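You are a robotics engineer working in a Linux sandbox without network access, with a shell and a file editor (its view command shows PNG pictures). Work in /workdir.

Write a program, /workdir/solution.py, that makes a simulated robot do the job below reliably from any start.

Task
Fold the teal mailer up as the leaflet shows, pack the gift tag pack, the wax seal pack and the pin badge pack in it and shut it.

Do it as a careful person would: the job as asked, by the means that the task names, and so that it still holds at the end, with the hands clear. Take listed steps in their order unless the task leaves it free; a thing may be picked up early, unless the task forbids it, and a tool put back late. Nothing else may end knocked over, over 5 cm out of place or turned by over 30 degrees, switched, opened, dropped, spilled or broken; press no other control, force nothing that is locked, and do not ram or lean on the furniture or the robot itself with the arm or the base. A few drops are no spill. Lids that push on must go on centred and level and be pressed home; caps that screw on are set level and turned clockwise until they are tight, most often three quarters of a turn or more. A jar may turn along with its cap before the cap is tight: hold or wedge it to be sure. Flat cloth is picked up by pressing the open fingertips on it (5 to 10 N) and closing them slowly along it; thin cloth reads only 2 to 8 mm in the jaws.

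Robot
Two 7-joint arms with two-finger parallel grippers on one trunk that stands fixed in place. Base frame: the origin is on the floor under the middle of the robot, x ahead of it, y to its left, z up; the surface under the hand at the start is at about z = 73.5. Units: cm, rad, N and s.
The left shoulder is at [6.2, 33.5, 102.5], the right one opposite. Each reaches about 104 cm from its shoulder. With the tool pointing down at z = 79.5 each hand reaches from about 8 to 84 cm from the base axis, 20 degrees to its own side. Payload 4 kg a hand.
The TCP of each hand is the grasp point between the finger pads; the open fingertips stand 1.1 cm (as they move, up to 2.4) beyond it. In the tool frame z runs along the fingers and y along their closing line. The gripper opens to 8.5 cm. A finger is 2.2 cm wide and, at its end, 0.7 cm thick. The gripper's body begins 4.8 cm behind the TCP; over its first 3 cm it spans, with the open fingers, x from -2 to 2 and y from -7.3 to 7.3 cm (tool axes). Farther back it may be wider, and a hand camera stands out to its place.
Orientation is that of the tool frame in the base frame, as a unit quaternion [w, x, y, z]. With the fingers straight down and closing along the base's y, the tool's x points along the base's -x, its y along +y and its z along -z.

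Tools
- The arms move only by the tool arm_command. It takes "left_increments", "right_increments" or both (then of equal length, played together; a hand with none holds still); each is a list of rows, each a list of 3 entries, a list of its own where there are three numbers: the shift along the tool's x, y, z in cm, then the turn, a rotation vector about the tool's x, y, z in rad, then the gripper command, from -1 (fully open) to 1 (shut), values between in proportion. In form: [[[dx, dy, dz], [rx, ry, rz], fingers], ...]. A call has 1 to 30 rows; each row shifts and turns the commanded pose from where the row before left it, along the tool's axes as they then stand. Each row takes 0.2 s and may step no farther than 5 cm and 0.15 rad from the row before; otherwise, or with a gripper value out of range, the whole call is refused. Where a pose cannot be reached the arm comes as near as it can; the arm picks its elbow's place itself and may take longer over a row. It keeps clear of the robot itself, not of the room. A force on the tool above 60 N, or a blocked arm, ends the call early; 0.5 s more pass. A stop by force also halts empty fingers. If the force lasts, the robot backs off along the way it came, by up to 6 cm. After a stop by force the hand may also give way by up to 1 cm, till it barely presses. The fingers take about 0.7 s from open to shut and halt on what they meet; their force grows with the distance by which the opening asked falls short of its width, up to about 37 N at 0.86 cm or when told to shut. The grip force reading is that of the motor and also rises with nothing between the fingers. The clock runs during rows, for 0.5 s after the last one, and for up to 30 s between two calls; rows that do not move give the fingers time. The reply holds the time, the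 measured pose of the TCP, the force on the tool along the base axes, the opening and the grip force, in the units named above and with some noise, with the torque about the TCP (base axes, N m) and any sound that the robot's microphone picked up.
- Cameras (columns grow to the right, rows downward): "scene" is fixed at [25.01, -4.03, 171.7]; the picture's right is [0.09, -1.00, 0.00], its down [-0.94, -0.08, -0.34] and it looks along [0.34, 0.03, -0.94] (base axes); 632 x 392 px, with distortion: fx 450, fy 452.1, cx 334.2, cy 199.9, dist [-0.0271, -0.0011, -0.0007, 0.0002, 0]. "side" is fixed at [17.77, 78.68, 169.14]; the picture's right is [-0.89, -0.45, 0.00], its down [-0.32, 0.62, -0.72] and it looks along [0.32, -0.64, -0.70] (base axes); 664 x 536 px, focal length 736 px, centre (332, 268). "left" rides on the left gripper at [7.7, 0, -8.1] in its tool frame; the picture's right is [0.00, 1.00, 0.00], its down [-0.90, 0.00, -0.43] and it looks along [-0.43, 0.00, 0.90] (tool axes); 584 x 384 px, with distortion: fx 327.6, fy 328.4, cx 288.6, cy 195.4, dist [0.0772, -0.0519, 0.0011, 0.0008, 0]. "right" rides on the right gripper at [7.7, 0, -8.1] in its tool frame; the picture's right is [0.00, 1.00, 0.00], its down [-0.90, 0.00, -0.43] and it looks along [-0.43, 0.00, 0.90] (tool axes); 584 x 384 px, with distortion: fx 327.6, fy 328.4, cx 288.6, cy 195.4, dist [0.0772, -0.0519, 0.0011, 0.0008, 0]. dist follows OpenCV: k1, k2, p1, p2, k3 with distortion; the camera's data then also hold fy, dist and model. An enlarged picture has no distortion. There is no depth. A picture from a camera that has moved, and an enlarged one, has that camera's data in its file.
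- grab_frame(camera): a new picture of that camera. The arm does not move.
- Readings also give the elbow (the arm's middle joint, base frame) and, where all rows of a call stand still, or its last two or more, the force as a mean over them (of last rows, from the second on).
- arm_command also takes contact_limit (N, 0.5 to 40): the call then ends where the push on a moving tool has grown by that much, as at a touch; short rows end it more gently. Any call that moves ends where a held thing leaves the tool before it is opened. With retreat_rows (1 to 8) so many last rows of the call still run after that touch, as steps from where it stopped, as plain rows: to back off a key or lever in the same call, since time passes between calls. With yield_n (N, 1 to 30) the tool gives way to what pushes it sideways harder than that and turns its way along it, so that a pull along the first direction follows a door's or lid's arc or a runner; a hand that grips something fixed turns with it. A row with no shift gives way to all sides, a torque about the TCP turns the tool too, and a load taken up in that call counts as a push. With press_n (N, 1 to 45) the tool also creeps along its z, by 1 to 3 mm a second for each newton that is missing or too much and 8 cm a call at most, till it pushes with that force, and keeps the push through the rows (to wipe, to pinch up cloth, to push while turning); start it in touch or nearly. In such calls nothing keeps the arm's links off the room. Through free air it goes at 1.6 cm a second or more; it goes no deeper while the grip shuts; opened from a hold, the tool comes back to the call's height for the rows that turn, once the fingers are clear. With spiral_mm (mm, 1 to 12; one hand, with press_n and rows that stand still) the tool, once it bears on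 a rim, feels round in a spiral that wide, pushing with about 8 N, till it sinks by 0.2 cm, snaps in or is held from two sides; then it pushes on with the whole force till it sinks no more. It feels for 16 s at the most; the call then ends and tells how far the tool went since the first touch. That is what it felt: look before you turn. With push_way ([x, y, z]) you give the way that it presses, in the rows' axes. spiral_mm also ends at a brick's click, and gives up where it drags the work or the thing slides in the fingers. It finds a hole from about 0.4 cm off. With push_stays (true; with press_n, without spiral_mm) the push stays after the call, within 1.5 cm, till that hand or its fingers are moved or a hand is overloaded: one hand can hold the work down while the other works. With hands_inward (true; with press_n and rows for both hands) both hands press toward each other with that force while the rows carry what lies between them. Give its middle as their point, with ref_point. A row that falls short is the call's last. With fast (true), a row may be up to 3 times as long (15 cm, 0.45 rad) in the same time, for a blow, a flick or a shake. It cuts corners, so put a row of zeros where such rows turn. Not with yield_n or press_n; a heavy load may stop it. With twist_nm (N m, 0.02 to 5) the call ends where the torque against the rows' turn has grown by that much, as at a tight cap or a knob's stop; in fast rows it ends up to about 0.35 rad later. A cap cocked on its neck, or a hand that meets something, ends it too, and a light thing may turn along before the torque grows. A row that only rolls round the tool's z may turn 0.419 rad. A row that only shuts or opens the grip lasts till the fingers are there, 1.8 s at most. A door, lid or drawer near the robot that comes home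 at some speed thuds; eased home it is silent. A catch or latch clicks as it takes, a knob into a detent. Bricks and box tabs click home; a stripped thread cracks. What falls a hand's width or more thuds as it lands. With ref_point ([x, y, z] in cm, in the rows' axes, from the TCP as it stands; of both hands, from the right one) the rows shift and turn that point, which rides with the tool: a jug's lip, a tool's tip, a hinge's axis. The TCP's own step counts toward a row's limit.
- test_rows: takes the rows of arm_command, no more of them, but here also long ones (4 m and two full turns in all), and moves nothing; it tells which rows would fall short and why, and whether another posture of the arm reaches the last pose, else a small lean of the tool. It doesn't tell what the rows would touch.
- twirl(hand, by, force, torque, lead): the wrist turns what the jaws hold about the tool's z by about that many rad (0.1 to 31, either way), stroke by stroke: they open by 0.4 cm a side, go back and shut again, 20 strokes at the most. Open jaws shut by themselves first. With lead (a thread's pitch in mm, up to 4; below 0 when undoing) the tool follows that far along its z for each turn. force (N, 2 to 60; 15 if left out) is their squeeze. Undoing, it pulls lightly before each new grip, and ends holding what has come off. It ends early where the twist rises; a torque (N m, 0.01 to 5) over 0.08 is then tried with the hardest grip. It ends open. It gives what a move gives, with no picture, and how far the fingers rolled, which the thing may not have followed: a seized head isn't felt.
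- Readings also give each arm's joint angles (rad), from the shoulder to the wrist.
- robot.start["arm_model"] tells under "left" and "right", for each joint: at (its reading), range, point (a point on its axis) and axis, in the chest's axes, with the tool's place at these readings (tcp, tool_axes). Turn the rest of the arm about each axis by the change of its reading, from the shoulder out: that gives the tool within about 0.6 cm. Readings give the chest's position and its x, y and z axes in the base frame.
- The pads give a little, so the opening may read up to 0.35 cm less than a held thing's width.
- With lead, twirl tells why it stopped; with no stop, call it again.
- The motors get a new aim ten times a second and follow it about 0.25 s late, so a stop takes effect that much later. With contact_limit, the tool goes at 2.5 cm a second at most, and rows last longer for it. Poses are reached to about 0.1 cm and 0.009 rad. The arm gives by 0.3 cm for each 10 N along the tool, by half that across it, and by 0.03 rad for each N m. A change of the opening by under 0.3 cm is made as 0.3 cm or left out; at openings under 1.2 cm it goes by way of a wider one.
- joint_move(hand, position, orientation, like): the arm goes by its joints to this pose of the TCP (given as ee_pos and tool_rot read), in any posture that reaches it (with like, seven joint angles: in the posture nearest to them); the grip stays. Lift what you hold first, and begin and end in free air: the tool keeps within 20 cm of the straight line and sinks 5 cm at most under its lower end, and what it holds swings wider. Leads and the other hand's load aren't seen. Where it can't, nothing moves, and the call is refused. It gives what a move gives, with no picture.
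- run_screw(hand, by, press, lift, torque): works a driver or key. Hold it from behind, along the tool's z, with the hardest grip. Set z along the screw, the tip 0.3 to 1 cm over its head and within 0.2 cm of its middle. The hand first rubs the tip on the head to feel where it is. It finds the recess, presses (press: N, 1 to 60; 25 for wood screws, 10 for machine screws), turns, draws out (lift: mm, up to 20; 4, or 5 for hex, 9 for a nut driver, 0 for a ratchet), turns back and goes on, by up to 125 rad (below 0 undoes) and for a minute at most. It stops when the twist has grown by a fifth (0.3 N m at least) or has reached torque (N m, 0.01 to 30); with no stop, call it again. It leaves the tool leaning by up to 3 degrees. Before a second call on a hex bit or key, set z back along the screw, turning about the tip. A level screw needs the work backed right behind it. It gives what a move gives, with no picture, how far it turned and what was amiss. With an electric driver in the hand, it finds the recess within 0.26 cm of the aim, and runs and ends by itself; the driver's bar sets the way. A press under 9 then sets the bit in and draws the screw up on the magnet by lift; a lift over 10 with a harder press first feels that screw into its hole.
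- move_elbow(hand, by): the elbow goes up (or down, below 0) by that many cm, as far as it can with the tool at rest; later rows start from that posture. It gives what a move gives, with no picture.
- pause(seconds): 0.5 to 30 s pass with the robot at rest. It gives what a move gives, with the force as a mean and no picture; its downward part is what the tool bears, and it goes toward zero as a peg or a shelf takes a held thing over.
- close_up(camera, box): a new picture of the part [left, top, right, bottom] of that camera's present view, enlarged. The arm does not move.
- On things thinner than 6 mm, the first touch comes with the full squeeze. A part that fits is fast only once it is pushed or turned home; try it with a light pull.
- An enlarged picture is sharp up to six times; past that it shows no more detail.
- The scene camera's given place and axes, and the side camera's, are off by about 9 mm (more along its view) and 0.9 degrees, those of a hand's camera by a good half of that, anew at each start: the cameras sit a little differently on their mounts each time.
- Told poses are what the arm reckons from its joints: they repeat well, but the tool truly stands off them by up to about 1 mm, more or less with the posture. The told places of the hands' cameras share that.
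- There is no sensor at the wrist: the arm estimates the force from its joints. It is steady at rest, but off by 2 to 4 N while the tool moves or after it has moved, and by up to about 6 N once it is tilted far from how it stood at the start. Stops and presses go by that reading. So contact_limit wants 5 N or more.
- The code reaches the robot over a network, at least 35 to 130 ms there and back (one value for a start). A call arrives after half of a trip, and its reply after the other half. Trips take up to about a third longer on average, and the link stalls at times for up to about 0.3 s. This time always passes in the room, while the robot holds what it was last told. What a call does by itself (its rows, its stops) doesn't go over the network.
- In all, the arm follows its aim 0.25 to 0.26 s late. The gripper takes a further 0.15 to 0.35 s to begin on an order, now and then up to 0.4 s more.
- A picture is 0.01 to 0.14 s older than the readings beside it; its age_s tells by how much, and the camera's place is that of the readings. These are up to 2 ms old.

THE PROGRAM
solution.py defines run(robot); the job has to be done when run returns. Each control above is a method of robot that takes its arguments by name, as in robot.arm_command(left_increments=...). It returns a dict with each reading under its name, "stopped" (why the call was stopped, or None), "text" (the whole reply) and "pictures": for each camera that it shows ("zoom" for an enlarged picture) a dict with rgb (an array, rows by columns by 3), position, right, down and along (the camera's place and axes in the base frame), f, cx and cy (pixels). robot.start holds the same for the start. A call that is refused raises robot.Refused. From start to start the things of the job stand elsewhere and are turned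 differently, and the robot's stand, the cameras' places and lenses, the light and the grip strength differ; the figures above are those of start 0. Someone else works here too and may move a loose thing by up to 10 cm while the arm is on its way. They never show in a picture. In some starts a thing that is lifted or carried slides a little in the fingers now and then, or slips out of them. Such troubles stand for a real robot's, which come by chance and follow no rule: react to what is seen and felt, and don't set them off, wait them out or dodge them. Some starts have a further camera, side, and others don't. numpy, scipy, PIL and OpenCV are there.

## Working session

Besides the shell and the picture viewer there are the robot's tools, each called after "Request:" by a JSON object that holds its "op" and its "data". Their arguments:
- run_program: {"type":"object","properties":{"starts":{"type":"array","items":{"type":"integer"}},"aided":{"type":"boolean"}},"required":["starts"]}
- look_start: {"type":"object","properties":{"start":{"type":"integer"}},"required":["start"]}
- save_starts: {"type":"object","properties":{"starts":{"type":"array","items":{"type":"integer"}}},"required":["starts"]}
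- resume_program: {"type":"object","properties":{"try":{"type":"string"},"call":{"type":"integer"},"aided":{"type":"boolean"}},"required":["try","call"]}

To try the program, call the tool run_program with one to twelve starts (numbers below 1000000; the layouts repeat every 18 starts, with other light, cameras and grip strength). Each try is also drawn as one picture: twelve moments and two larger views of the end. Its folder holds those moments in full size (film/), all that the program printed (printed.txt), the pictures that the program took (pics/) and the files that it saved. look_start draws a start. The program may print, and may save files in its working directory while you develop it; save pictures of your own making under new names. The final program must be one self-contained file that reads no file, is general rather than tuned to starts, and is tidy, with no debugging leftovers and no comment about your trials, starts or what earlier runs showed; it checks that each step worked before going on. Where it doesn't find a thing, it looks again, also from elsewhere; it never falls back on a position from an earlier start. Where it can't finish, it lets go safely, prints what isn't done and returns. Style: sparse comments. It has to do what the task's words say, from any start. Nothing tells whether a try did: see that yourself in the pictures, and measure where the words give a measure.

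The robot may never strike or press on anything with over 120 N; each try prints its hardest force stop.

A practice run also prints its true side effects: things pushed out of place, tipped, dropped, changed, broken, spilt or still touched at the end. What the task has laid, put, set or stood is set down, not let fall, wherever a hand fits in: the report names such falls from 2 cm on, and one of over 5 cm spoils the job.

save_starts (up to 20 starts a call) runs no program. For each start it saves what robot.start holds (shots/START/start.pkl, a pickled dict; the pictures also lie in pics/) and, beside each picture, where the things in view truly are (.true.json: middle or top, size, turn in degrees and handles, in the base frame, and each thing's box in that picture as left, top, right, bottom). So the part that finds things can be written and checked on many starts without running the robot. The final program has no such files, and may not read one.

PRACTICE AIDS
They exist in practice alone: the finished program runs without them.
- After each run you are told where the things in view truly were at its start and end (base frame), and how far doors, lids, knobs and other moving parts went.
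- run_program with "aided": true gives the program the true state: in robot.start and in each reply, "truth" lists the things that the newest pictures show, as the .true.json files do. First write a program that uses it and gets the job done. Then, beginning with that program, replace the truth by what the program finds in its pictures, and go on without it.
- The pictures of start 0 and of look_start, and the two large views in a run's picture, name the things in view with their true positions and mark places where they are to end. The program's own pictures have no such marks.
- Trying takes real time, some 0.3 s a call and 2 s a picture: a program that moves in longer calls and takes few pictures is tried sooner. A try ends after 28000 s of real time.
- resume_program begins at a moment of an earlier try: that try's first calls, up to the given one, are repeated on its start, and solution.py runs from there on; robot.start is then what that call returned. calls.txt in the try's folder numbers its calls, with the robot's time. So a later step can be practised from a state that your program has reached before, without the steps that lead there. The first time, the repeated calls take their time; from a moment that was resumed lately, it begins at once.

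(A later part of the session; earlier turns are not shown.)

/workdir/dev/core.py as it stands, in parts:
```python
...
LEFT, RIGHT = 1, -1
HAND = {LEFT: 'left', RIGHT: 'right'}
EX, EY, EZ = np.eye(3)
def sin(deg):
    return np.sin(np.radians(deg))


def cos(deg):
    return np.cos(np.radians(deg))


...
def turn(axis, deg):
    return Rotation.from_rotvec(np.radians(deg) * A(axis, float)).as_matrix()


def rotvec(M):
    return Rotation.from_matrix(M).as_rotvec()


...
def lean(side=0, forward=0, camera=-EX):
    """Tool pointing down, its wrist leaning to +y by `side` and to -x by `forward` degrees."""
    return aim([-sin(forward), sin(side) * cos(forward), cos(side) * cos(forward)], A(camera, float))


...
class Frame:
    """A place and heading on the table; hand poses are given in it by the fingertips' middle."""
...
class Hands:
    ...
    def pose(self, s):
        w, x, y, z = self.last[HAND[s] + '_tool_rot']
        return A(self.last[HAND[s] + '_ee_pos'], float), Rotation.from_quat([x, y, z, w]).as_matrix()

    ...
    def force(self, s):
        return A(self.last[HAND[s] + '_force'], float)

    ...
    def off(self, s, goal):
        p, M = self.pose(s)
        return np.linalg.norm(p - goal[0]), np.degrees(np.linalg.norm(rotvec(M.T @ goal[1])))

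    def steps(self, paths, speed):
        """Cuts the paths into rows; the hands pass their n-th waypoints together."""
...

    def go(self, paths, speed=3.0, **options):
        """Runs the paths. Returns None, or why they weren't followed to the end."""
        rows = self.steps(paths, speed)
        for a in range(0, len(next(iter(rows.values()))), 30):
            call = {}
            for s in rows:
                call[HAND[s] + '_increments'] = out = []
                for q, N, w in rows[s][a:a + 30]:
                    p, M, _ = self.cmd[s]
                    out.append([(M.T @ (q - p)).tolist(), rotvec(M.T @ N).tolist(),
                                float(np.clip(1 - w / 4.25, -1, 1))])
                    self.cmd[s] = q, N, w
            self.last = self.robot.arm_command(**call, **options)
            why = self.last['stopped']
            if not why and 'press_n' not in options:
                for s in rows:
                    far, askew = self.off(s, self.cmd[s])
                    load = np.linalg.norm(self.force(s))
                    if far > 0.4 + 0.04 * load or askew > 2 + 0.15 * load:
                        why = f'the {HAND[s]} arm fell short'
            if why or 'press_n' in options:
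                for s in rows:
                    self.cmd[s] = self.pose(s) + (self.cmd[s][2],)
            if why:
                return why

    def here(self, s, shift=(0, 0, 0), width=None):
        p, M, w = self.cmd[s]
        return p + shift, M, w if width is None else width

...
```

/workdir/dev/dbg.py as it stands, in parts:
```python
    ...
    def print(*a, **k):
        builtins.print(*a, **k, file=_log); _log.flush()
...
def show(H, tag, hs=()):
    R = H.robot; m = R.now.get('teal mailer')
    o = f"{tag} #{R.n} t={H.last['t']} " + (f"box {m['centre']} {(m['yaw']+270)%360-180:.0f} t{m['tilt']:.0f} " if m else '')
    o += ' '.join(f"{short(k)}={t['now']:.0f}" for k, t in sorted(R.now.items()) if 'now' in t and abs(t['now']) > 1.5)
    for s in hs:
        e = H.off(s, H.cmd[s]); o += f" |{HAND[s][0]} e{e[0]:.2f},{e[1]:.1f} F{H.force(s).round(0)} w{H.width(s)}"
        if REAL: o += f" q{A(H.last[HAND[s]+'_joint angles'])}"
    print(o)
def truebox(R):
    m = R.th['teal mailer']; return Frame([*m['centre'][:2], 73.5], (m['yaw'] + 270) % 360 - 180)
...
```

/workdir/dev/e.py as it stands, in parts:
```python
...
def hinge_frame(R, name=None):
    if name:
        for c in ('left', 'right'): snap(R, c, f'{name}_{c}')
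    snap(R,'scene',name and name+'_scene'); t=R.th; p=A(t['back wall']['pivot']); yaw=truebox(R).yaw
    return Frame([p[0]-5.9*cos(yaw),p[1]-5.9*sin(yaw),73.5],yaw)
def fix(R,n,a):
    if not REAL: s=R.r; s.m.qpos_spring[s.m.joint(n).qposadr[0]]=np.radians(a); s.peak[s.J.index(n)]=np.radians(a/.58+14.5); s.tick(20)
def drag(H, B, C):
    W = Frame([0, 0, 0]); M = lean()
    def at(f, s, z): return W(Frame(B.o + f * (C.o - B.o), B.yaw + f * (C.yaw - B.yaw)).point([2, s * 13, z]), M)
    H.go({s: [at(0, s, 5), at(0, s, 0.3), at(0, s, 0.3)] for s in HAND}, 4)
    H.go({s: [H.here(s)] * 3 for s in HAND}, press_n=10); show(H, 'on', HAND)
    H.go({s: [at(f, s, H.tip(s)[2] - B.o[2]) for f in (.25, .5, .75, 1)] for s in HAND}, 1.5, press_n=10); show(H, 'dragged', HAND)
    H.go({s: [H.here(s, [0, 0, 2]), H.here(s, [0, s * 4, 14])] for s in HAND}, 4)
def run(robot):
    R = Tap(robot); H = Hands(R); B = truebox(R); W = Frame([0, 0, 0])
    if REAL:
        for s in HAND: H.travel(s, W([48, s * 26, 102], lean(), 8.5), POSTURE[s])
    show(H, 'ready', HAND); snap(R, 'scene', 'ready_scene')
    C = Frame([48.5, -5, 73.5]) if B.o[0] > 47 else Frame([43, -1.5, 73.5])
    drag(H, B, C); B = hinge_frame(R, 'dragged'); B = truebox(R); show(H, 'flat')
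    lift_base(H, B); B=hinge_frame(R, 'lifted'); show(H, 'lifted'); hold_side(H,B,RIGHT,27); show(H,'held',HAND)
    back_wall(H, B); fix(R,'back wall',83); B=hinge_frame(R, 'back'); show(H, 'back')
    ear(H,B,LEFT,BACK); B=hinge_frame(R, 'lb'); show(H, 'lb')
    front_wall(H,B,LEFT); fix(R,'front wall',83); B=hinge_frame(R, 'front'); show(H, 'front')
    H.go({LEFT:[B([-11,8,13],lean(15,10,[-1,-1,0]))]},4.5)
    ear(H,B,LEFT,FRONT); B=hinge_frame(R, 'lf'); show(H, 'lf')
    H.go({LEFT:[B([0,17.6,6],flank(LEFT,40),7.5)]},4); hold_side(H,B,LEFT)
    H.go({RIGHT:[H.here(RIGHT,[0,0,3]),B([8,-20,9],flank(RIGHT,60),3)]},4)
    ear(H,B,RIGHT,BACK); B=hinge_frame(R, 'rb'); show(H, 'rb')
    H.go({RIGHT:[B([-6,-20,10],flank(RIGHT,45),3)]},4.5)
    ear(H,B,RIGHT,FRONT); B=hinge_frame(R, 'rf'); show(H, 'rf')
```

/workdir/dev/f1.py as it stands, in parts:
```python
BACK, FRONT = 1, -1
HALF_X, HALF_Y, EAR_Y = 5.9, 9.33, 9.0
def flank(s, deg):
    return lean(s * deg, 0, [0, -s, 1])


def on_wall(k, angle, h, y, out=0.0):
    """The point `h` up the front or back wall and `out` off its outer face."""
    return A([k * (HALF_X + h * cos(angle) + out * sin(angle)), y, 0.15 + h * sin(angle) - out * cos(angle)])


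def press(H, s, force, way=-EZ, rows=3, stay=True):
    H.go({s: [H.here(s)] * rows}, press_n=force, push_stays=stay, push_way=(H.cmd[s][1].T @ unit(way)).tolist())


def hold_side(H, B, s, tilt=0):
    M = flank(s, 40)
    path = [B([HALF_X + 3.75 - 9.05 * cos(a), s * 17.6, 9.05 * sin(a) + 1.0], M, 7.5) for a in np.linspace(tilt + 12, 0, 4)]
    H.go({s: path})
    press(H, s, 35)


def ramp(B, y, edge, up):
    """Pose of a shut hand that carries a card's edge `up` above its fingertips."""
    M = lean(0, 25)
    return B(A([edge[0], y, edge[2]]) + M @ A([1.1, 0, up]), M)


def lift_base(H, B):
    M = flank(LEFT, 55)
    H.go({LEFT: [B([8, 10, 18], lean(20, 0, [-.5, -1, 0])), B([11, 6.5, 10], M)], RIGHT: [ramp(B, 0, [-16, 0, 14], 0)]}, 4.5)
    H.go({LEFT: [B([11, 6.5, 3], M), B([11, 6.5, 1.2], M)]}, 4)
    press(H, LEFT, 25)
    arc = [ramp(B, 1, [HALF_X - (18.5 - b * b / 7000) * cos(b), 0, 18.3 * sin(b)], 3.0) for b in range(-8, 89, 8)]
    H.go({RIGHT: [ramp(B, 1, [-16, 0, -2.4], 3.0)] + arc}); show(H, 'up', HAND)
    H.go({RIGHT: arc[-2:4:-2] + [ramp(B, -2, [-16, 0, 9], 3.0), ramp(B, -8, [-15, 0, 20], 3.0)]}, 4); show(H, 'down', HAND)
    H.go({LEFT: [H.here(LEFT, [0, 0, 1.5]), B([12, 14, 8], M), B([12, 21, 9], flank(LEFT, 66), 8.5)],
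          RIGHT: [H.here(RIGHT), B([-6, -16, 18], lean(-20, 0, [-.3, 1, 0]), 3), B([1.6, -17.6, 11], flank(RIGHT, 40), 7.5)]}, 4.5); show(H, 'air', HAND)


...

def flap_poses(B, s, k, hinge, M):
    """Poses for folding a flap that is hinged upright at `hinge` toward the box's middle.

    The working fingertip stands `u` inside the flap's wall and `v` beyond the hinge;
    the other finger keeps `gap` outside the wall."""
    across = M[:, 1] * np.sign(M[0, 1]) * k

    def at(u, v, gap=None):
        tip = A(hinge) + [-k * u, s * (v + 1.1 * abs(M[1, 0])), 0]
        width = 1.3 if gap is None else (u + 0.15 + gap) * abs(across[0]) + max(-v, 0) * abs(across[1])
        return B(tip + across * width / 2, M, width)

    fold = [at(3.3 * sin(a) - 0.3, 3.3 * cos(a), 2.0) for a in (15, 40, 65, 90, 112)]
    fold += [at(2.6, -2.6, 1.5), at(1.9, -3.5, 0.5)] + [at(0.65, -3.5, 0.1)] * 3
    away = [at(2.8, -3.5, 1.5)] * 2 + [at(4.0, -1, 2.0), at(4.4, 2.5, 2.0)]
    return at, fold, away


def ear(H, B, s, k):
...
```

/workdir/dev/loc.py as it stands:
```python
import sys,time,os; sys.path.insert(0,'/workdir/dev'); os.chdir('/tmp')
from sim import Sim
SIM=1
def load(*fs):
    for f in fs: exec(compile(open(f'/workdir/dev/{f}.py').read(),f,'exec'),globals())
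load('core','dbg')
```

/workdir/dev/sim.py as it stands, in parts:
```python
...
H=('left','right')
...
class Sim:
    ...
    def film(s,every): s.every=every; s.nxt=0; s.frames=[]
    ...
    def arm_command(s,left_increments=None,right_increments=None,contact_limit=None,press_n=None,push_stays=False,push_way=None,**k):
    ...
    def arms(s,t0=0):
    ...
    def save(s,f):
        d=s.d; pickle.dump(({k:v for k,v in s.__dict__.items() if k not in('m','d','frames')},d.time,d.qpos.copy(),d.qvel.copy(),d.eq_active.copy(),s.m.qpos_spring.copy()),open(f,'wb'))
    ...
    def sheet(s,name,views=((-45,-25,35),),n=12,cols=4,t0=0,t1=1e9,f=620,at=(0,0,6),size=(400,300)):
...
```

View /workdir/v/a.png

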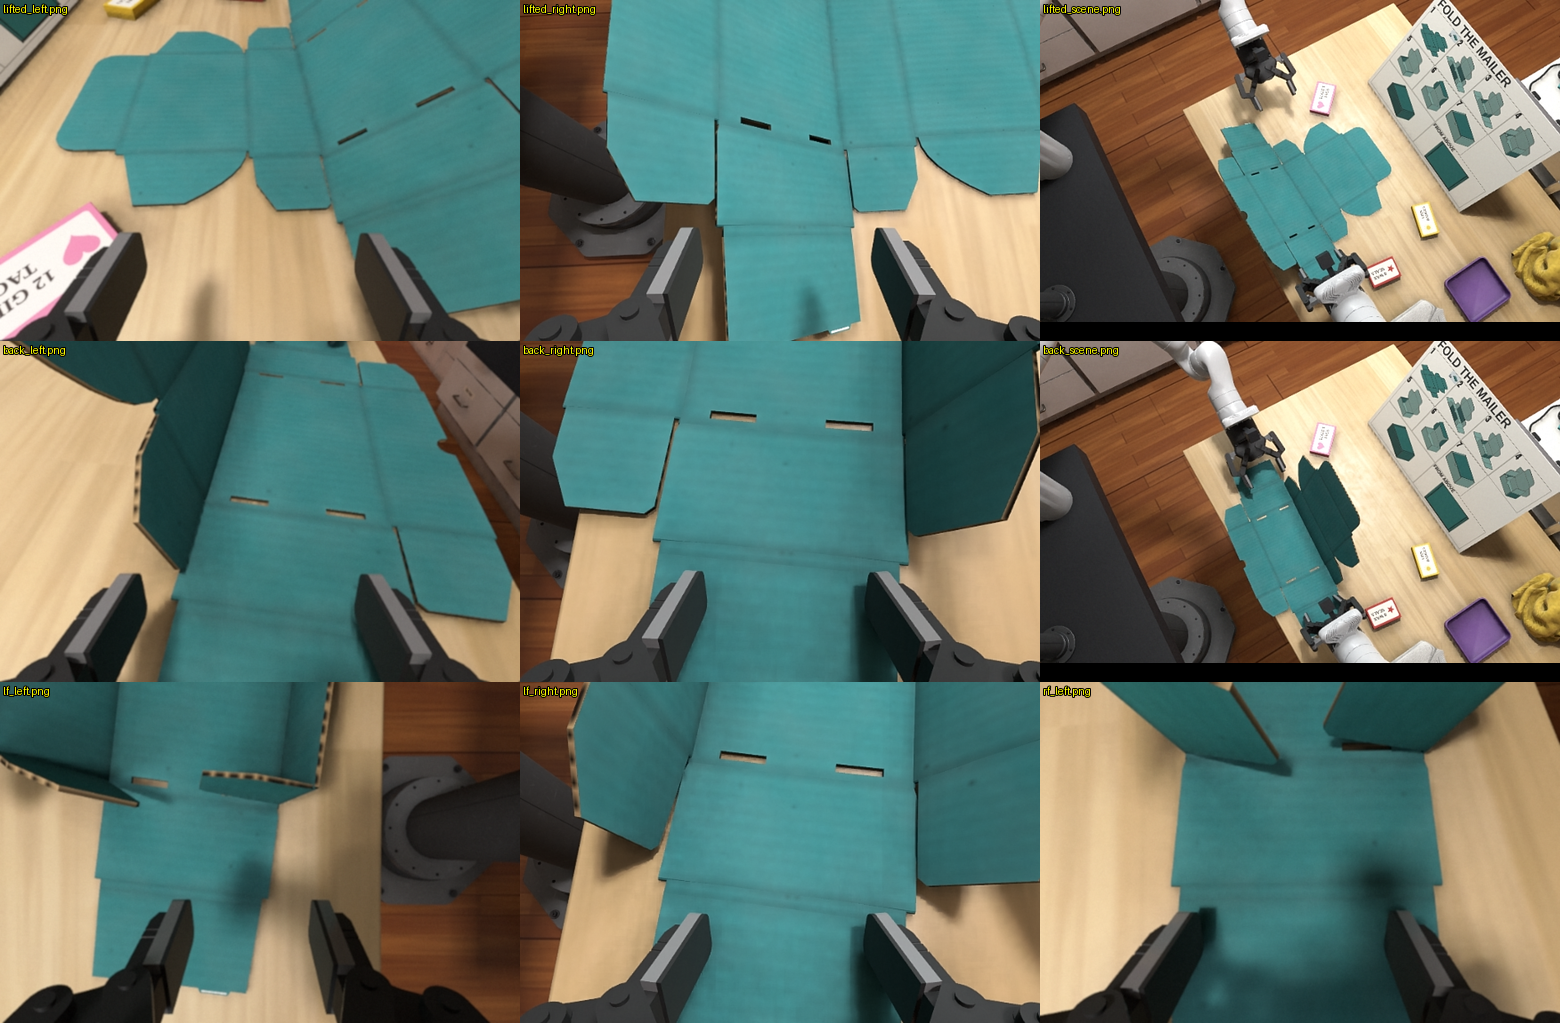

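```bash
cd /workdir; python3 - <<'E'
import re
t=open('runs/017_start8/calls_full.txt').read()
for b in re.split(r'\n(?=#\d+ )',t):
    n=int(b.split()[0][1:])
    if n in (11,12,13,14,23): print(n,[l[:200] for l in b.split('\n') if not re.match(r'(left|right)_(tool|force|torq|width|grip|still)|chest',l)])
E
cat dev/arm.py
```

```text
11 ['#11 arm_command t: 14.3', 'left_ee_pos: [54.45, 6.84, 84.84]', 'left_joint angles: [-0.454, 1.058, -0.787, 1.723, -0.564, 0.579, 2.04]', 'left_elbow: [38.41, 49.58, 123.5]', 'right_ee_pos: [25.62, -2.09, 89.3]', 'right_joint angles: [0.771, 0.408, -0.749, 2.182, 0.993, 0.881, 0.941]', 'right_elbow: [18.2, -22.21, 141.3]', "left joints allow a turn about the tool's z of: [2.443, -5.585]", "right joints allow a turn about the tool's z of: [5.585, -2.443]"]
12 ['#12 arm_command t: 15.5', 'left_ee_pos: [54.44, 6.76, 76.07]', 'left_joint angles: [-0.442, 1.257, -0.763, 1.691, -0.541, 0.483, 2.169]', 'left_elbow: [41.7, 50.72, 115.9]', 'right_ee_pos: [25.61, -2.1, 89.29]', 'right_joint angles: [0.771, 0.408, -0.749, 2.182, 0.993, 0.881, 0.941]', 'right_elbow: [18.21, -22.09, 141.3]', "left joints allow a turn about the tool's z of: [2.269, -5.76]"]
13 ['#13 arm_command t: 16.6', 'left_ee_pos: [54.41, 6.79, 76.01]', 'left_mean force: [-3.57, 3.1, 17.27]', 'left_joint angles: [-0.452, 1.271, -0.771, 1.688, -0.536, 0.483, 2.182]', 'left_elbow: [41.71, 51.11, 115.3]', 'right_ee_pos: [25.57, -2.1, 89.3]', 'right_mean force: [-0.42, 0.09, -0.54]', 'right_joint angles: [0.771, 0.408, -0.749, 2.182, 0.993, 0.881, 0.941]', 'right_elbow: [18.21, -22.09, 141.3]', "left joints allow a turn about the tool's z of: [2.269, -5.76]"]
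14 ['#14 arm_command t: 18.6', 'left_ee_pos: [54.41, 6.79, 76.01]', 'left_joint angles: [-0.452, 1.272, -0.771, 1.688, -0.536, 0.485, 2.182]', 'left_elbow: [41.68, 51.21, 115.31]', 'right_ee_pos: [26.73, -1.05, 70.45]', 'right_joint angles: [0.995, 0.934, -0.456, 2.243, 1.737, 0.782, 0.176]', 'right_elbow: [24.91, -5.08, 127.7]', "right hand out of reach, approached as far as the arm can: row 7 (row 7: the arm would meet the robot's body; short by 0.3 cm and 0.0 rad)", "right joints allow a turn about the tool's z of: [3.316, 0.0]"]
23 ['#23 arm_command t: 35.1', 'left_ee_pos: [46.03, 6.57, 79.1]', 'left_joint angles: [-0.686, 1.421, -0.969, 2.002, -0.604, 0.257, 2.403]', 'left_elbow: [37.61, 59.87, 109.29]', 'right_ee_pos: [46.09, -20.58, 75.3]', 'right_joint angles: [-0.602, 1.023, -0.632, 1.936, -0.309, 0.494, 2.082]', 'right_elbow: [35.1, -53.8, 124.69]', "left joints allow a turn about the tool's z of: [2.443, -6.109]", 'stopped in row 8 (right hand): the held thing left the tool; the commanded pose is now the measured one']
import numpy as np,pickle
from scipy.spatial.transform import Rotation as Rot
A=np.array
_S=pickle.load(open('/workdir/shots/0/start.pkl','rb')); CH=A([0,0,102.5])
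def rod(a,t):
    K=A([[0,-a[2],a[1]],[a[2],0,-a[0]],[-a[1],a[0],0]]); return np.eye(3)+np.sin(t)*K+(1-np.cos(t))*K@K
class Arm:
    def __init__(s,h):
        m=_S['arm_model'][h]; s.h=h; s.at=A(m['at']); s.rg=A(m['range']); s.P=A(m['point'])+CH; s.ax=A(m['axis']); s.ax/=np.linalg.norm(s.ax,axis=1)[:,None]
        s.tcp=A(m['tcp'])+CH; s.M=Rot.from_matrix(A(m['tool_axes']).T).as_matrix(); s.q=s.at.copy()
    def fk(s,q):
        R=np.eye(3); t=np.zeros(3); P=[];X=[]
        for i in range(7):
            P.append(R@s.P[i]+t); X.append(R@s.ax[i]); r=rod(s.ax[i],q[i]-s.at[i]); t=t+R@(s.P[i]-r@s.P[i]); R=R@r
        return R@s.tcp+t,R@s.M,A(P),A(X)
    def ik(s,p,M,q=None,n=30,null=1.):
        q=(s.q if q is None else q).copy(); mid=s.rg.mean(1); hw=(s.rg[:,1]-s.rg[:,0])/2
        for it in range(n):
            c,R,P,X=s.fk(q); e=np.r_[(p-c)/20,Rot.from_matrix(M@R.T).as_rotvec()]
            J=np.vstack([np.cross(X,c-P).T/20,X.T]); Ji=J.T@np.linalg.inv(J@J.T+1e-3*np.eye(6))
            u=(q-mid)/hw; g=-np.sign(u)*np.maximum(abs(u)-.75,0)*2
            ge=np.cross(X,P[3]-P)[:,2]*(np.arange(7)<3)/150
            N=np.eye(7)-np.linalg.pinv(J)@J
            dq=Ji@e+(N@(g+ge)*.3*null if it<n-3 else 0); q=np.clip(q+dq*min(1,.3/abs(dq).max()),s.rg[:,0],s.rg[:,1])
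        c,R,P,X=s.fk(q); return q,np.linalg.norm(p-c),np.degrees(np.linalg.norm(Rot.from_matrix(M@R.T).as_rotvec())),P
    def to(s,p,M,step=4):
        c,R,_,_=s.fk(s.q); rv=Rot.from_matrix(R.T@M).as_rotvec(); k=int(max(np.linalg.norm(p-c)/step,np.linalg.norm(rv)/.15))+1; worst=0
        for j in range(1,k+1):
            s.q,e,a,P=s.ik(c+(p-c)*j/k,R@Rot.from_rotvec(rv*j/k).as_matrix(),n=8); worst=max(worst,e)
        return e,a,worst,P
if __name__=='__main__':
    np.set_printoptions(precision=2,suppress=True)
    exec(open('/workdir/dev/lib0.py').read().split('import builtins')[0]); exec(open('/workdir/dev/e.py').read())
    a=Arm('left'); print(a.fk(A([-0.119, 1.023, -0.695, 1.604, 0.307, 0.541, 2.646]))[0],a.to(A([55.07,5.7,75.96]),mat([0.001, 0.009, 0.976, -0.216]))[:3],a.q)
    a=Arm('right'); print(a.to(A([54.63, -9.99, 79.08]),DOWN)[:3],a.q,'real [0.045, 0.962, -0.737, 1.473, 0.716, 0.993, 2.15]')
    for bx,by in((43,0),(48,-8),(54.5,0),(54.5,-8),(54.5,5)):
        B=Box(bx,by,0); a=Arm('left'); p,M,_=side(B,'back',1,80,6.3,6,30,0); a.to(p+[0,5,15],DOWN); a.to(p+[0,5,15],rx(-60)@DOWN); a.to(p+[0,5,15],M)
        for th in(80,40,130):
            e,an,w,P=a.to(*side(B,'back',1,th,6.3,6,30,0)[:2]); print(bx,by,th,f'{e:.1f} {an:.1f} {w:.1f}',a.q,'el',P[3].round(),'wr',P[5].round())
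```

```bash
cd /workdir; for s in 9 15; do sed 's/ q\[[^]]*\]//g' runs/016_start$s/log.txt | head -7 | cut -c1-190; done; python3 - <<'E'
import re
t=open('runs/017_start9/calls_full.txt').read()
for b in re.split(r'\n(?=#\d+ )',t):
    n=int(b.split()[0][1:])
    if n in (23,24,25,36,37): print(n,[l[:200] for l in b.split('\n') if not re.match(r'right_|left_(tool|width|grip|elb|joint)|chest|left joints',l)])
E
ls runs/017_start9/film
```

```text
air #1 t=2.5 box [49.4, -8.1, 73.6] -5 t0  |l e0.00,0.0 F[-0. -1. -1.] w0.0 |r e0.00,0.0 F[ 1. -0.  0.] w0.0
over #5 t=9.9 box [50.8, -8.8, 73.6] 2 t0 fw=116 |l e0.54,1.3 F[-2.  2. 28.] w0.0 |r e0.28,0.6 F[-3.  2.  3.] w0.0
n12 #6 t=11.7 box [50.8, -8.8, 73.6] 2 t0 fw=126 |r e0.00,0.0 F[-2.  1.  4.] w0.0
n25 #7 t=13.5 box [50.8, -8.8, 73.6] 2 t0 fw=143 lfe=-16 rfe=-16 |r e0.00,0.0 F[-5. -1. 21.] w0.0
n45 #8 t=15.2 box [50.8, -8.8, 73.6] 2 t0 fw=155 lfe=-56 rfe=-56 |r e0.00,0.0 F[-6. -1. 43.] w0.0
rest #10 t=18.5 box [50.8, -8.8, 73.6] 2 t0 fw=82 lfe=-25 rfe=-25 |l e0.56,1.3 F[-3.  2. 31.] w0.0 |r e0.00,0.0 F[-0. -0. -0.] w0.0
pinch #13 t=25.8 box [50.8, -8.8, 73.7] 2 t0 fw=82 lfe=-25 rfe=-25 |l e0.01,0.3 F[0. 1. 1.] w0.29
air #1 t=2.3 box [45.5, -1.9, 73.6] -3 t0  |l e0.01,0.2 F[0. 0. 0.] w0.0 |r e0.04,0.1 F[-0. -0. -1.] w0.0
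over #5 t=8.9 box [46.7, -2.5, 73.6] 3 t0 fw=120 |l e0.47,0.8 F[-1. -0. 30.] w0.0 |r e0.28,0.4 F[-4.  1.  3.] w0.0
n12 #6 t=10.8 box [46.7, -2.5, 73.6] 3 t0 fw=132 |r e0.00,0.0 F[-2.  0.  4.] w0.0
n25 #7 t=12.5 box [46.7, -2.5, 73.6] 3 t0 fw=144 lfe=-19 rfe=-19 |r e0.00,0.0 F[-4. -1. 19.] w0.0
n45 #8 t=14.3 box [46.7, -2.5, 73.6] 3 t0 fw=156 lfe=-62 rfe=-62 |r e0.00,0.0 F[-5. -4. 45.] w0.0
rest #10 t=17.6 box [46.7, -2.5, 73.6] 3 t0 fw=84 lfe=-30 rfe=-30 |l e0.48,0.7 F[-1.  0. 30.] w0.0 |r e0.00,0.0 F[-0. -0.  0.] w0.0
pinch #13 t=25.0 box [46.6, -2.4, 73.7] 3 t0 fw=84 lfe=-30 rfe=-30 |l e0.11,0.3 F[ 1. -0. -0.] w0.27
23 ['#23 arm_command t: 53.0', 'left_ee_pos: [47.69, 2.21, 78.27]', 'left_force: [5.7, 0.1, 3.0]', 'left_torque: [0.52, 0.07, 0.2]']
24 ['#24 arm_command t: 55.2', 'left_ee_pos: [47.43, 2.11, 76.98]', 'left_force: [3.1, 2.6, 41.0]', 'left_mean force: [3.41, 2.41, 27.44]', 'left_torque: [0.45, -1.89, 0.5]']
25 ['#25 arm_command t: 58.1', 'left_ee_pos: [55.15, 10.65, 77.11]', 'left_force: [-2.4, -1.8, 0.1]', 'left_torque: [0.14, -0.01, 0.34]']
36 ['#36 arm_command t: 74.8', 'left_ee_pos: [46.61, -11.29, 79.05]', 'left_force: [-3.5, 1.7, -0.6]', 'left_torque: [-0.05, -0.03, -0.14]']
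37 ['#37 arm_command t: 77.0', 'left_ee_pos: [47.52, -11.42, 77.93]', 'left_force: [-10.5, 11.7, 38.6]', 'left_mean force: [-8.01, 7.84, 25.51]', 'left_torque: [0.02, -0.64, -0.15]']
00_0s.png
01_18s.png
02_26s.png
03_40s.png
04_50s.png
05_58s.png
06_66s.png
07_80s.png
08_91s.png
09_103s.png
10_112s.png
11_116s.png
```

```bash
cd /workdir; for s in 9 15; do sed 's/ q\[[^]]*\]//g' runs/016_start$s/log.txt | tail -n +8 | cut -c1-170; done
```

```text
rolled #15 t=29.6 box [50.8, -8.6, 75.0] 2 t6 fw=82 lbe=3 lfe=-26 low=4 lwt=2 rfe=-25 |l e0.00,0.0 F[ 0. -1.  1.] w0.29 |r e0.00,0.0 F[-2.  0. -2.] w0.0
hooked #17 t=31.3 box [50.8, -8.6, 74.7] 2 t5 fw=82 lbe=3 lfe=-26 low=3 rfe=-25 |l e0.00,0.0 F[-1. -0.  4.] w0.29 |r e0.00,0.0 F[-0.  0. -2.] w0.0
pre #18 t=32.1 box [50.8, -8.6, 74.7] 2 t5 fw=82 lbe=3 lfe=-26 low=3 rfe=-25 |l e0.00,0.1 F[-1. -0.  4.] w0.29 |r e0.00,0.0 F[ 0.  1. -1.] w0.0
rest #19 t=32.9 box [50.8, -8.6, 74.7] 2 t5 fw=82 lbe=3 lfe=-26 low=3 rfe=-25 |l e0.00,0.1 F[-1. -0.  4.] w0.29 |r e0.00,0.0 F[-0.  2. -1.] w0.0
up #21 t=36.5 box [50.8, -8.6, 74.7] 2 t5 fw=82 lfe=-26 low=3 rfe=-25 |l e0.01,0.1 F[-0.  0.  2.] w0.29 |r e0.08,0.6 F[ 0.  0. -1.] w8.21
(6, 8.3) #22 t=37.8 box [50.8, -8.6, 74.7] 2 t5 fw=82 lfe=-26 low=3 rfe=-25 |r e0.09,0.5 F[-0.  0. -1.] w8.21
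(5.2, 7) #23 t=39.2 box [50.8, -8.6, 74.7] 2 t5 fw=82 lfe=-26 low=3 rfe=-25 |r e0.13,0.5 F[-1.  0. -2.] w6.52
(5.2, 5.6) #24 t=40.7 box [50.8, -8.6, 74.6] 2 t5 fw=82 lfe=-26 low=3 rfe=-25 |r e0.14,0.5 F[-0. -0. -1.] w5.2
(5.8, 4.2) #25 t=41.9 box [50.8, -8.6, 74.6] 2 t5 fw=82 lfe=-26 low=3 rfe=-25 |r e0.11,0.3 F[-1.  1. -1.] w3.92
(6.9, 3.2) #26 t=43.0 box [50.8, -8.6, 74.6] 2 t5 fw=82 lfe=-26 low=3 rfe=-25 |r e0.16,0.4 F[ 0.  0. -1.] w2.59
(7.9, 2.9) #27 t=44.1 box [50.8, -8.6, 74.6] 2 t5 fw=82 lfe=-26 low=3 rfe=-25 |r e0.11,0.2 F[ 0.  1. -1.] w1.6
(8.3, 2.9) #28 t=45.1 box [50.8, -8.6, 74.6] 2 t5 fw=82 lfe=-26 low=3 rfe=-25 |r e0.12,0.2 F[ 0.  1. -0.] w1.21
(8.65, 2.9) #29 t=46.6 box [50.8, -8.6, 74.6] 2 t5 fw=82 lfe=-26 low=3 rfe=-25 |r e0.08,0.2 F[ 0.  0. -0.] w0.65
open #32 t=48.2 box [50.8, -8.6, 74.6] 2 t5 fw=82 lfe=-26 low=3 rfe=-25 |l e0.02,0.1 F[0. 1. 2.] w0.29 |r e0.13,0.1 F[ 0.  0. -0.] w3.04
rolled #15 t=29.6 box [46.7, -2.2, 75.4] 3 t8 fw=84 lfe=-32 low=5 lwt=2 |l e0.19,0.7 F[ 0. -2.  4.] w0.27 |r e0.11,0.2 F[-0. -1.  1.] w0.0
hooked #17 t=32.3 box [46.3, -0.2, 74.1] 4 t2 fw=83 lfe=-30 rfe=-30 riw=21 rwt=6 |l e0.00,0.0 F[-0. -0. -1.] w0.27 |r e0.00,0.0 F[ 0. -1.  7.] w0.0
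pre #18 t=34.1 box [45.6, 3.6, 74.4] 5 t5 fw=86 lfe=-30 rbe=4 rfe=-25 riw=63 row=5 rwt=4 |l e1.40,2.3 F[0. 3. 3.] w0.27 |r e0.00,0.0 F[-0. -2.  5.] w0.0
rest #19 t=38.1 box [45.5, 3.6, 74.4] 5 t5 fw=86 lfe=-30 rfe=-23 riw=41 row=4 |l e1.47,2.0 F[ 0. -0. -1.] w0.27 |r e0.11,0.3 F[-1.  1.  5.] w6.04
up #21 t=40.1 box [45.6, 3.6, 74.4] 5 t5 fw=86 lfe=-30 rbe=4 rfe=-23 riw=41 row=5 rwt=4 |l e1.46,2.2 F[-0.  0. -1.] w0.27 |r e0.18,0.4 F[-0. -1.  1.] w8.43
(6, 8.3) #22 t=41.9 box [45.5, 3.9, 74.4] 6 t5 fw=86 lfe=-30 rbe=4 rfe=-23 riw=38 row=5 |r e0.45,1.1 F[ 0. -6.  6.] w8.36
(5.2, 7) #23 t=42.9 box [45.3, 4.7, 74.5] 7 t5 fw=86 lfe=-30 rbe=5 rfe=-23 riw=41 row=5 |r e1.61,3.1 F[  2. -24.  20.] w6.89
(5.2, 5.6) #24 t=44.4 box [45.3, 4.7, 74.5] 7 t5 fw=87 lfe=-30 rbe=5 rfe=-23 riw=46 row=5 |r e0.00,0.0 F[  1. -29.  28.] w5.71
(5.8, 4.2) #25 t=45.6 box [45.6, 3.6, 74.4] 5 t4 fw=86 lfe=-30 rbe=3 rfe=-23 riw=42 row=4 rwt=4 |r e0.00,0.0 F[-0. -1.  1.] w3.96
(6.9, 3.2) #26 t=46.8 box [45.6, 3.5, 74.4] 5 t4 fw=86 lfe=-30 rbe=3 rfe=-23 riw=42 row=4 rwt=4 |r e0.08,0.2 F[-0. -0. -1.] w2.57
(7.9, 2.9) #27 t=47.8 box [45.6, 3.5, 74.4] 5 t4 fw=86 lfe=-30 rbe=3 rfe=-23 riw=42 row=4 rwt=4 |r e0.04,0.2 F[-1. -0.  1.] w1.56
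(8.3, 2.9) #28 t=49.3 box [45.6, 3.5, 74.4] 5 t4 fw=86 lfe=-30 rbe=3 rfe=-23 riw=42 row=4 rwt=4 |r e0.02,0.2 F[-1. -0. -0.] w1.16
(8.65, 2.9) #29 t=50.8 box [45.6, 3.5, 74.4] 5 t4 fw=86 lfe=-30 rbe=3 rfe=-23 riw=42 row=4 rwt=4 |r e0.02,0.2 F[-0. -0. -0.] w0.77
open #32 t=52.5 box [45.6, 3.5, 74.4] 5 t4 fw=86 lfe=-30 rbe=3 rfe=-23 riw=42 row=4 rwt=4 |l e1.41,2.2 F[ 2.  0. -1.] w0.27 |r e0.03,0.2 F[ 0.  0. -0.] w2.96
```

```bash
cd /workdir; python3 - <<'E'
s=open('dev/core.py').read()
a=s.index("    def go(self"); b=s.index("    def here(self")
s=s[:a]+'''    def go(self, paths, speed=3.0, carrying=False, **options):
        """Runs the paths. Returns None, or why they weren't followed to the end."""
        rows = self.steps(paths, speed)
        while any(rows.values()):
            call = {}
            for s in rows:
                call[HAND[s] + '_increments'] = out = []
                for q, N, w in rows[s][:30]:
                    p, M, _ = self.cmd[s]
                    out.append([(M.T @ (q - p)).tolist(), rotvec(M.T @ N).tolist(),
                                float(np.clip(1 - w / 4.25, -1, 1))])
                    self.cmd[s] = q, N, w
            self.last = self.robot.arm_command(**call, **options)
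            why = self.last['stopped']
            row = re.search(r'stopped in row (\\d+)', self.last['text']) if why else None
            done = int(row.group(1)) if row else len(out)
            if not why and 'press_n' not in options:
                for s in rows:
                    far, askew = self.off(s, self.cmd[s])
                    load = np.linalg.norm(self.force(s))
                    if far > 0.4 + 0.04 * load or askew > 2 + 0.15 * load:
                        why = f'the {HAND[s]} arm fell short'
            if why or 'press_n' in options:
                for s in rows:
                    self.cmd[s] = self.pose(s) + (rows[s][min(done, len(out)) - 1][2],)
            if why and (carrying or 'left the tool' not in why):
                return why
            rows = {s: rows[s][done:] or (rows[s][-1:] if why else []) for s in rows}
            if why:
                rows = self.steps(rows, 4.9)

'''+s[b:]
s=s.replace("import numpy as np\nimport cv2","import re\n\nimport numpy as np\nimport cv2") if 'import re' not in s else s
open('dev/core.py','w').write(s)

s=open('dev/f1.py').read()
a=s.index("def lift_base"); b=s.index("def flap_poses")
s=s[:a]+'''def under_front(B, y):
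    """The way down past the overhanging front edge."""
    return [ramp(B, y, [-18.5, 0, 11], 3.0), ramp(B, y, [-14.7, 0, 3], 3.0), ramp(B, y, [-13.2, 0, -1.2], 3.0)]


def lift_base(H, B):
    M = flank(LEFT, 55)
    way = under_front(B, 0)
    H.go({LEFT: [B([8, 10, 18], lean(20, 0, [-.5, -1, 0])), B([11, 6.5, 10], M)], RIGHT: [ramp(B, -3, [-14, 0, 16], 3.0)]}, 4.5)
    H.go({LEFT: [B([11, 6.5, 3], M), B([11, 6.5, 1.2], M)]}, 4)
    press(H, LEFT, 25)
    arc = [ramp(B, 1, [HALF_X - (18.5 - b * b / 7000) * cos(b), 0, 18.3 * sin(b)], 3.0) for b in range(0, 89, 8)]
    H.go({RIGHT: way[1:] + arc}); show(H, 'up', HAND)
    H.go({RIGHT: arc[-2:3:-2] + [ramp(B, -2, [-15, 0, 11], 3.0), ramp(B, -6, [-14, 0, 20], 3.0)]}, 4); show(H, 'down', HAND)
    H.go({LEFT: [H.here(LEFT, [0, 0, 1.5]), B([12, 14, 8], M), B([12, 21, 9], flank(LEFT, 66), 8.5)],
          RIGHT: [H.here(RIGHT), B([-6, -16, 18], lean(-20, 0, [-.3, 1, 0]), 3), B([1.6, -17.6, 11], flank(RIGHT, 40), 7.5)]}, 4.5); show(H, 'air', HAND)


def back_wall(H, B):
    def lifter(angle, h, y, out, yaw=0):
        M = turn(EZ, -yaw) @ flank(LEFT, 66)
        return B(on_wall(BACK, angle, h, y, out) - 4.25 * turn(EZ, -yaw) @ EX, M, 8.5)

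    def presser(angle, h, y, out, deg):
        return B(on_wall(BACK, angle, h, -y, out), flank(RIGHT, deg))

    H.go({LEFT: [lifter(*a) for a in ((28, 11, 19, 2.6), (28, 11, 11.5, 2.6), (42, 10, 10.5, 1.4), (55, 8, 8.8, 1),
                                      (70, 6.2, 7.6, .6), (85, 5.2, 7.3, .3, 4), (100, 4.9, 7.3, .4, 10),
                                      (116, 5.1, 7.3, .6, 15), (132, 5.4, 7.3, .8, 18))]}); show(H, 'over', HAND)
    press(H, LEFT, 6); show(H, 'kept', HAND)
    H.go({RIGHT: [H.here(RIGHT, [0, 0, 2]), B([7, -17.6, 6], flank(RIGHT, 40), 2), presser(138, 5, 8, 3.5, 35),
                  presser(138, 5.4, 3, 2.5, 35), presser(138, 5.4, 3, 0.7, 35)]}, 4)
    press(H, RIGHT, 12); show(H, 'taken', HAND)
    H.go({LEFT: [H.here(LEFT, [0, 0, 1]), lifter(132, 5.4, 17.6, 2, 10), B([0, 17.6, 4], flank(LEFT, 45), 7.5)]}, 4)
    hold_side(H, B, LEFT)
    press(H, RIGHT, 45, B.M @ [-0.15, 0, -1], 13, False); show(H, 'hard', HAND)
    H.go({RIGHT: [presser(*a) for a in ((145, 5.4, 3, 0.9, 35), (125, 5, 4.5, 0.9, 45), (105, 4.6, 6.5, 0.9, 55), (85, 4.2, 8, 1, 60),
                                        (65, 4, 10, 2, 60), (65, 5, 18, 2, 55))]}); show(H, 'rest', HAND)


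def front_wall(H, B, s):
    y = -s * 4
    arc = [ramp(B, y, on_wall(FRONT, a, 6.7, 0, 0.15), 3.0) for a in (0, 15, 30, 45, 60)]
    arc += [ramp(B, y, on_wall(FRONT, a, h, 0, 0.15), 0) for a, h in ((75, 4.2), (90, 4.4), (105, 4.6), (122, 4.9), (138, 5.3))]
    H.go({s: [B([0, s * 19, 13], flank(s, 35)), B([-10, s * 10, 14], lean(s * 15, 15, [-.8, -s, 0])), ramp(B, y, [-15, 0, 7], 3.0)]}, 4.5)
    H.go({s: under_front(B, y)[1:] + arc}); show(H, 'over', HAND)
    press(H, s, 45, B.M @ [0.15, 0, -1], 15, False); show(H, 'hard', HAND)
    H.go({s: arc[-2:4:-1] + [ramp(B, y, [-11, 0, 5], 0), ramp(B, y, [-12, 0, 10], 0)]}); show(H, 'rest', HAND)


'''+s[b:]
open('dev/f1.py','w').write(s)
s=open('dev/e.py').read()
a=s.index("    C = Frame(")
s=s[:a]+'''    C = Frame([49.3, -5, 73.5]) if B.o[0] > 47 else Frame([43.8, -1.5, 73.5])
    for i in range(3):
        if np.linalg.norm(B.o - C.o) < .5 and abs(B.yaw) < 2: break
        drag(H, B, C); B = hinge_frame(R, 'dragged'); B = truebox(R); show(H, 'flat')
    lift_base(H, B); B=hinge_frame(R, 'lifted'); show(H, 'lifted'); hold_side(H,B,RIGHT,27); B=hinge_frame(R); show(H,'held',HAND)
    back_wall(H, B); fix(R,'back wall',83); B=hinge_frame(R, 'back'); show(H, 'back')
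    front_wall(H,B,RIGHT); fix(R,'front wall',83); B=hinge_frame(R, 'front'); show(H, 'front')
    H.go({RIGHT:[B([-11,-8,13],lean(-15,10,[-1,1,0]))]},4.5)
    ear(H,B,RIGHT,FRONT); B=hinge_frame(R, 'rf'); show(H, 'rf')
    H.go({RIGHT:[B([6,-21,10],flank(RIGHT,55),3)]},4.5)
    ear(H,B,RIGHT,BACK); B=hinge_frame(R, 'rb'); show(H, 'rb')
    H.go({RIGHT:[B([0,-17.6,6],flank(RIGHT,40),7.5)]},4); hold_side(H,B,RIGHT)
    H.go({LEFT:[H.here(LEFT,[0,0,3]),B([8,20,9],flank(LEFT,60),3)]},4)
    ear(H,B,LEFT,BACK); B=hinge_frame(R, 'lb'); show(H, 'lb')
    H.go({LEFT:[B([-6,20,10],flank(LEFT,45),3)]},4.5)
    ear(H,B,LEFT,FRONT); B=hinge_frame(R, 'lf'); show(H, 'lf')
'''
s=s.replace("for f in (.25, .5, .75, 1)] for s in HAND}, 1.5, press_n=10)","for f in (.25, .5, .75, 1, 1, 1)] for s in HAND}, 1.5, press_n=10)")
open('dev/e.py','w').write(s)
E
cat > dev/t3.py <<'E'
exec(open('/workdir/dev/loc.py').read()); load('f1','e')
s=Sim((49.3,-5,0),edge=41); s.film(.1); run(s); print(s.arms(),s.maxF); s.save('/tmp/b.pkl')
s.sheet('/workdir/v/a.png',n=15,cols=5,t0=20,t1=44,views=((25,-35,40),),at=(0,0,4),f=520,size=(260,210))
E
python3 dev/t3.py | cut -c1-170 | tail -n +5 | grep -v -E '^(lifted|back|front|rf|rb|lb|lf) '
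```

```text
held #13 t=19.9 box [49.0, -4.8, 73.7] -1 t0 bw=32 fw=14 lid=-4 |l e0.03,0.1 F[-0.  0.  0.] w8.5 |r e0.00,0.0 F[ 0.  7. 37.] w7.53
over #14 t=23.2 box [48.6, -4.9, 73.8] 0 t1 bw=125 fw=14 llw=4 low=-2 lid=2 rbe=-2 riw=2 rwt=-2 |l e0.17,0.4 F[5. 2. 0.] w8.51 |r e0.17,0.8 F[-3. -1. 35.] w7.54
kept #15 t=24.4 box [48.6, -4.9, 73.7] 0 t0 bw=126 fw=14 llw=4 lid=3 |l e0.00,0.0 F[1. 2. 6.] w8.51 |r e0.18,0.4 F[-3. -1. 35.] w7.54
taken #17 t=28.2 box [47.6, -4.5, 73.7] 0 t0 bw=135 fw=14 lbe=-7 llw=4 lid=5 rbe=-7 |l e1.58,0.5 F[-0.  0.  0.] w8.5 |r e0.00,0.0 F[-0. -1. 11.] w0
hard #21 t=35.9 box [46.5, -4.4, 73.7] -2 t0 bw=150 fw=13 lbe=-56 llw=4 lid=2 rbe=-56 |l e0.10,0.2 F[ 1. -2. 35.] w7.54 |r e0.00,0.0 F[-7.  1. 40.] w0
rest #22 t=38.7 box [46.3, -4.3, 73.7] -3 t0 bw=81 fw=14 lbe=-37 llw=4 rbe=-12 |l e0.12,0.2 F[ 1. -1. 35.] w7.55 |r e0.00,0.0 F[ 0. -0.  0.] w0
over #27 t=46.8 box [48.4, -4.2, 74.2] 4 t2 bw=82 fw=121 lbe=-37 llw=4 rbe=-12 row=-2 |l e0.14,0.3 F[ 3.  0. 35.] w7.53 |r e0.16,0.2 F[-6. -2. -0.] w0
hard #28 t=50.4 box [50.9, -3.7, 73.6] 10 t0 bw=83 fw=126 lbe=-38 liw=2 llw=4 rbe=-13 |l e0.18,0.3 F[ 3.  2. 33.] w7.53 |r e0.00,0.0 F[-3. -0. 45.] w0
rest #29 t=52.8 box [51.6, -3.5, 73.7] 13 t0 bw=82 fw=75 lbe=-38 llw=4 rbe=-13 |l e0.17,0.3 F[ 3.  2. 35.] w7.55 |r e0.00,0.0 F[ 0. -0.  0.] w0
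pinched #35 t=60.7 box [51.5, -3.6, 73.7] 12 t0 bw=82 fw=89 lbe=-38 llw=4 rbe=-13 rfe=170 |l e0.17,0.3 F[ 2.  2. 35.] w7.55 |r e0.06,0.3 F[ 2.  0. -0.] w0.92
ear #36 t=63.1 box [51.5, -3.6, 73.7] 12 t0 bw=82 fw=82 lbe=-38 llw=4 rbe=-13 rfe=91 |l e0.17,0.3 F[ 2.  2. 35.] w7.55 |r e0.03,0.1 F[-0. -0. -0.] w5.0
pinched #42 t=70.1 box [51.6, -3.5, 73.7] 12 t0 bw=85 fw=83 lbe=-38 liw=2 llw=4 lwt=-2 lid=2 rbe=170 rfe=91 |l e0.17,0.3 F[ 2.  2. 35.] w7.55 |r e0.15,0.2 F[ 0. -4.  1.] 
ear #43 t=72.4 box [51.6, -3.5, 73.7] 13 t0 bw=82 fw=83 lbe=-38 llw=4 rbe=91 rfe=91 |l e0.17,0.3 F[ 2.  2. 35.] w7.55 |r e0.03,0.1 F[-0. -0.  0.] w5.0
pinched #52 t=83.3 box [51.3, -3.8, 73.7] 13 t0 bw=80 fw=83 lbe=171 llw=4 rbe=91 rfe=91 |l e0.15,0.5 F[-4.  3.  1.] w1.88 |r e0.18,0.4 F[ 0. -2. 35.] w7.54
ear #53 t=85.7 box [51.3, -3.8, 73.7] 13 t0 bw=82 fw=83 lbe=91 llw=4 rbe=91 rfe=91 |l e0.03,0.2 F[-0.  0. -0.] w5.0 |r e0.16,0.3 F[ 0. -1. 35.] w7.54
pinched #59 t=91.8 box [51.2, -3.8, 73.7] 14 t0 bw=82 fw=88 lbe=91 lfe=170 llw=4 rbe=91 rfe=91 riw=2 rwt=-2 |l e0.11,0.3 F[2. 1. 0.] w0.93 |r e0.15,0.3 F[-0. -0. 35.] w7.
ear #60 t=94.2 box [51.2, -3.8, 73.7] 14 t0 bw=82 fw=83 lbe=91 lfe=91 llw=4 rbe=91 rfe=91 |l e0.03,0.2 F[0. 0. 0.] w5.0 |r e0.15,0.2 F[-0. -0. 35.] w7.54
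l: short 0.0@80.0 q6min -0.40 q7max 2.80 q4max 2.32; r: short 0.0@7.6 q6min 0.09 q7max 2.59 q4max 2.38; arm gap 22.1@50.6 61.95384330093945
```

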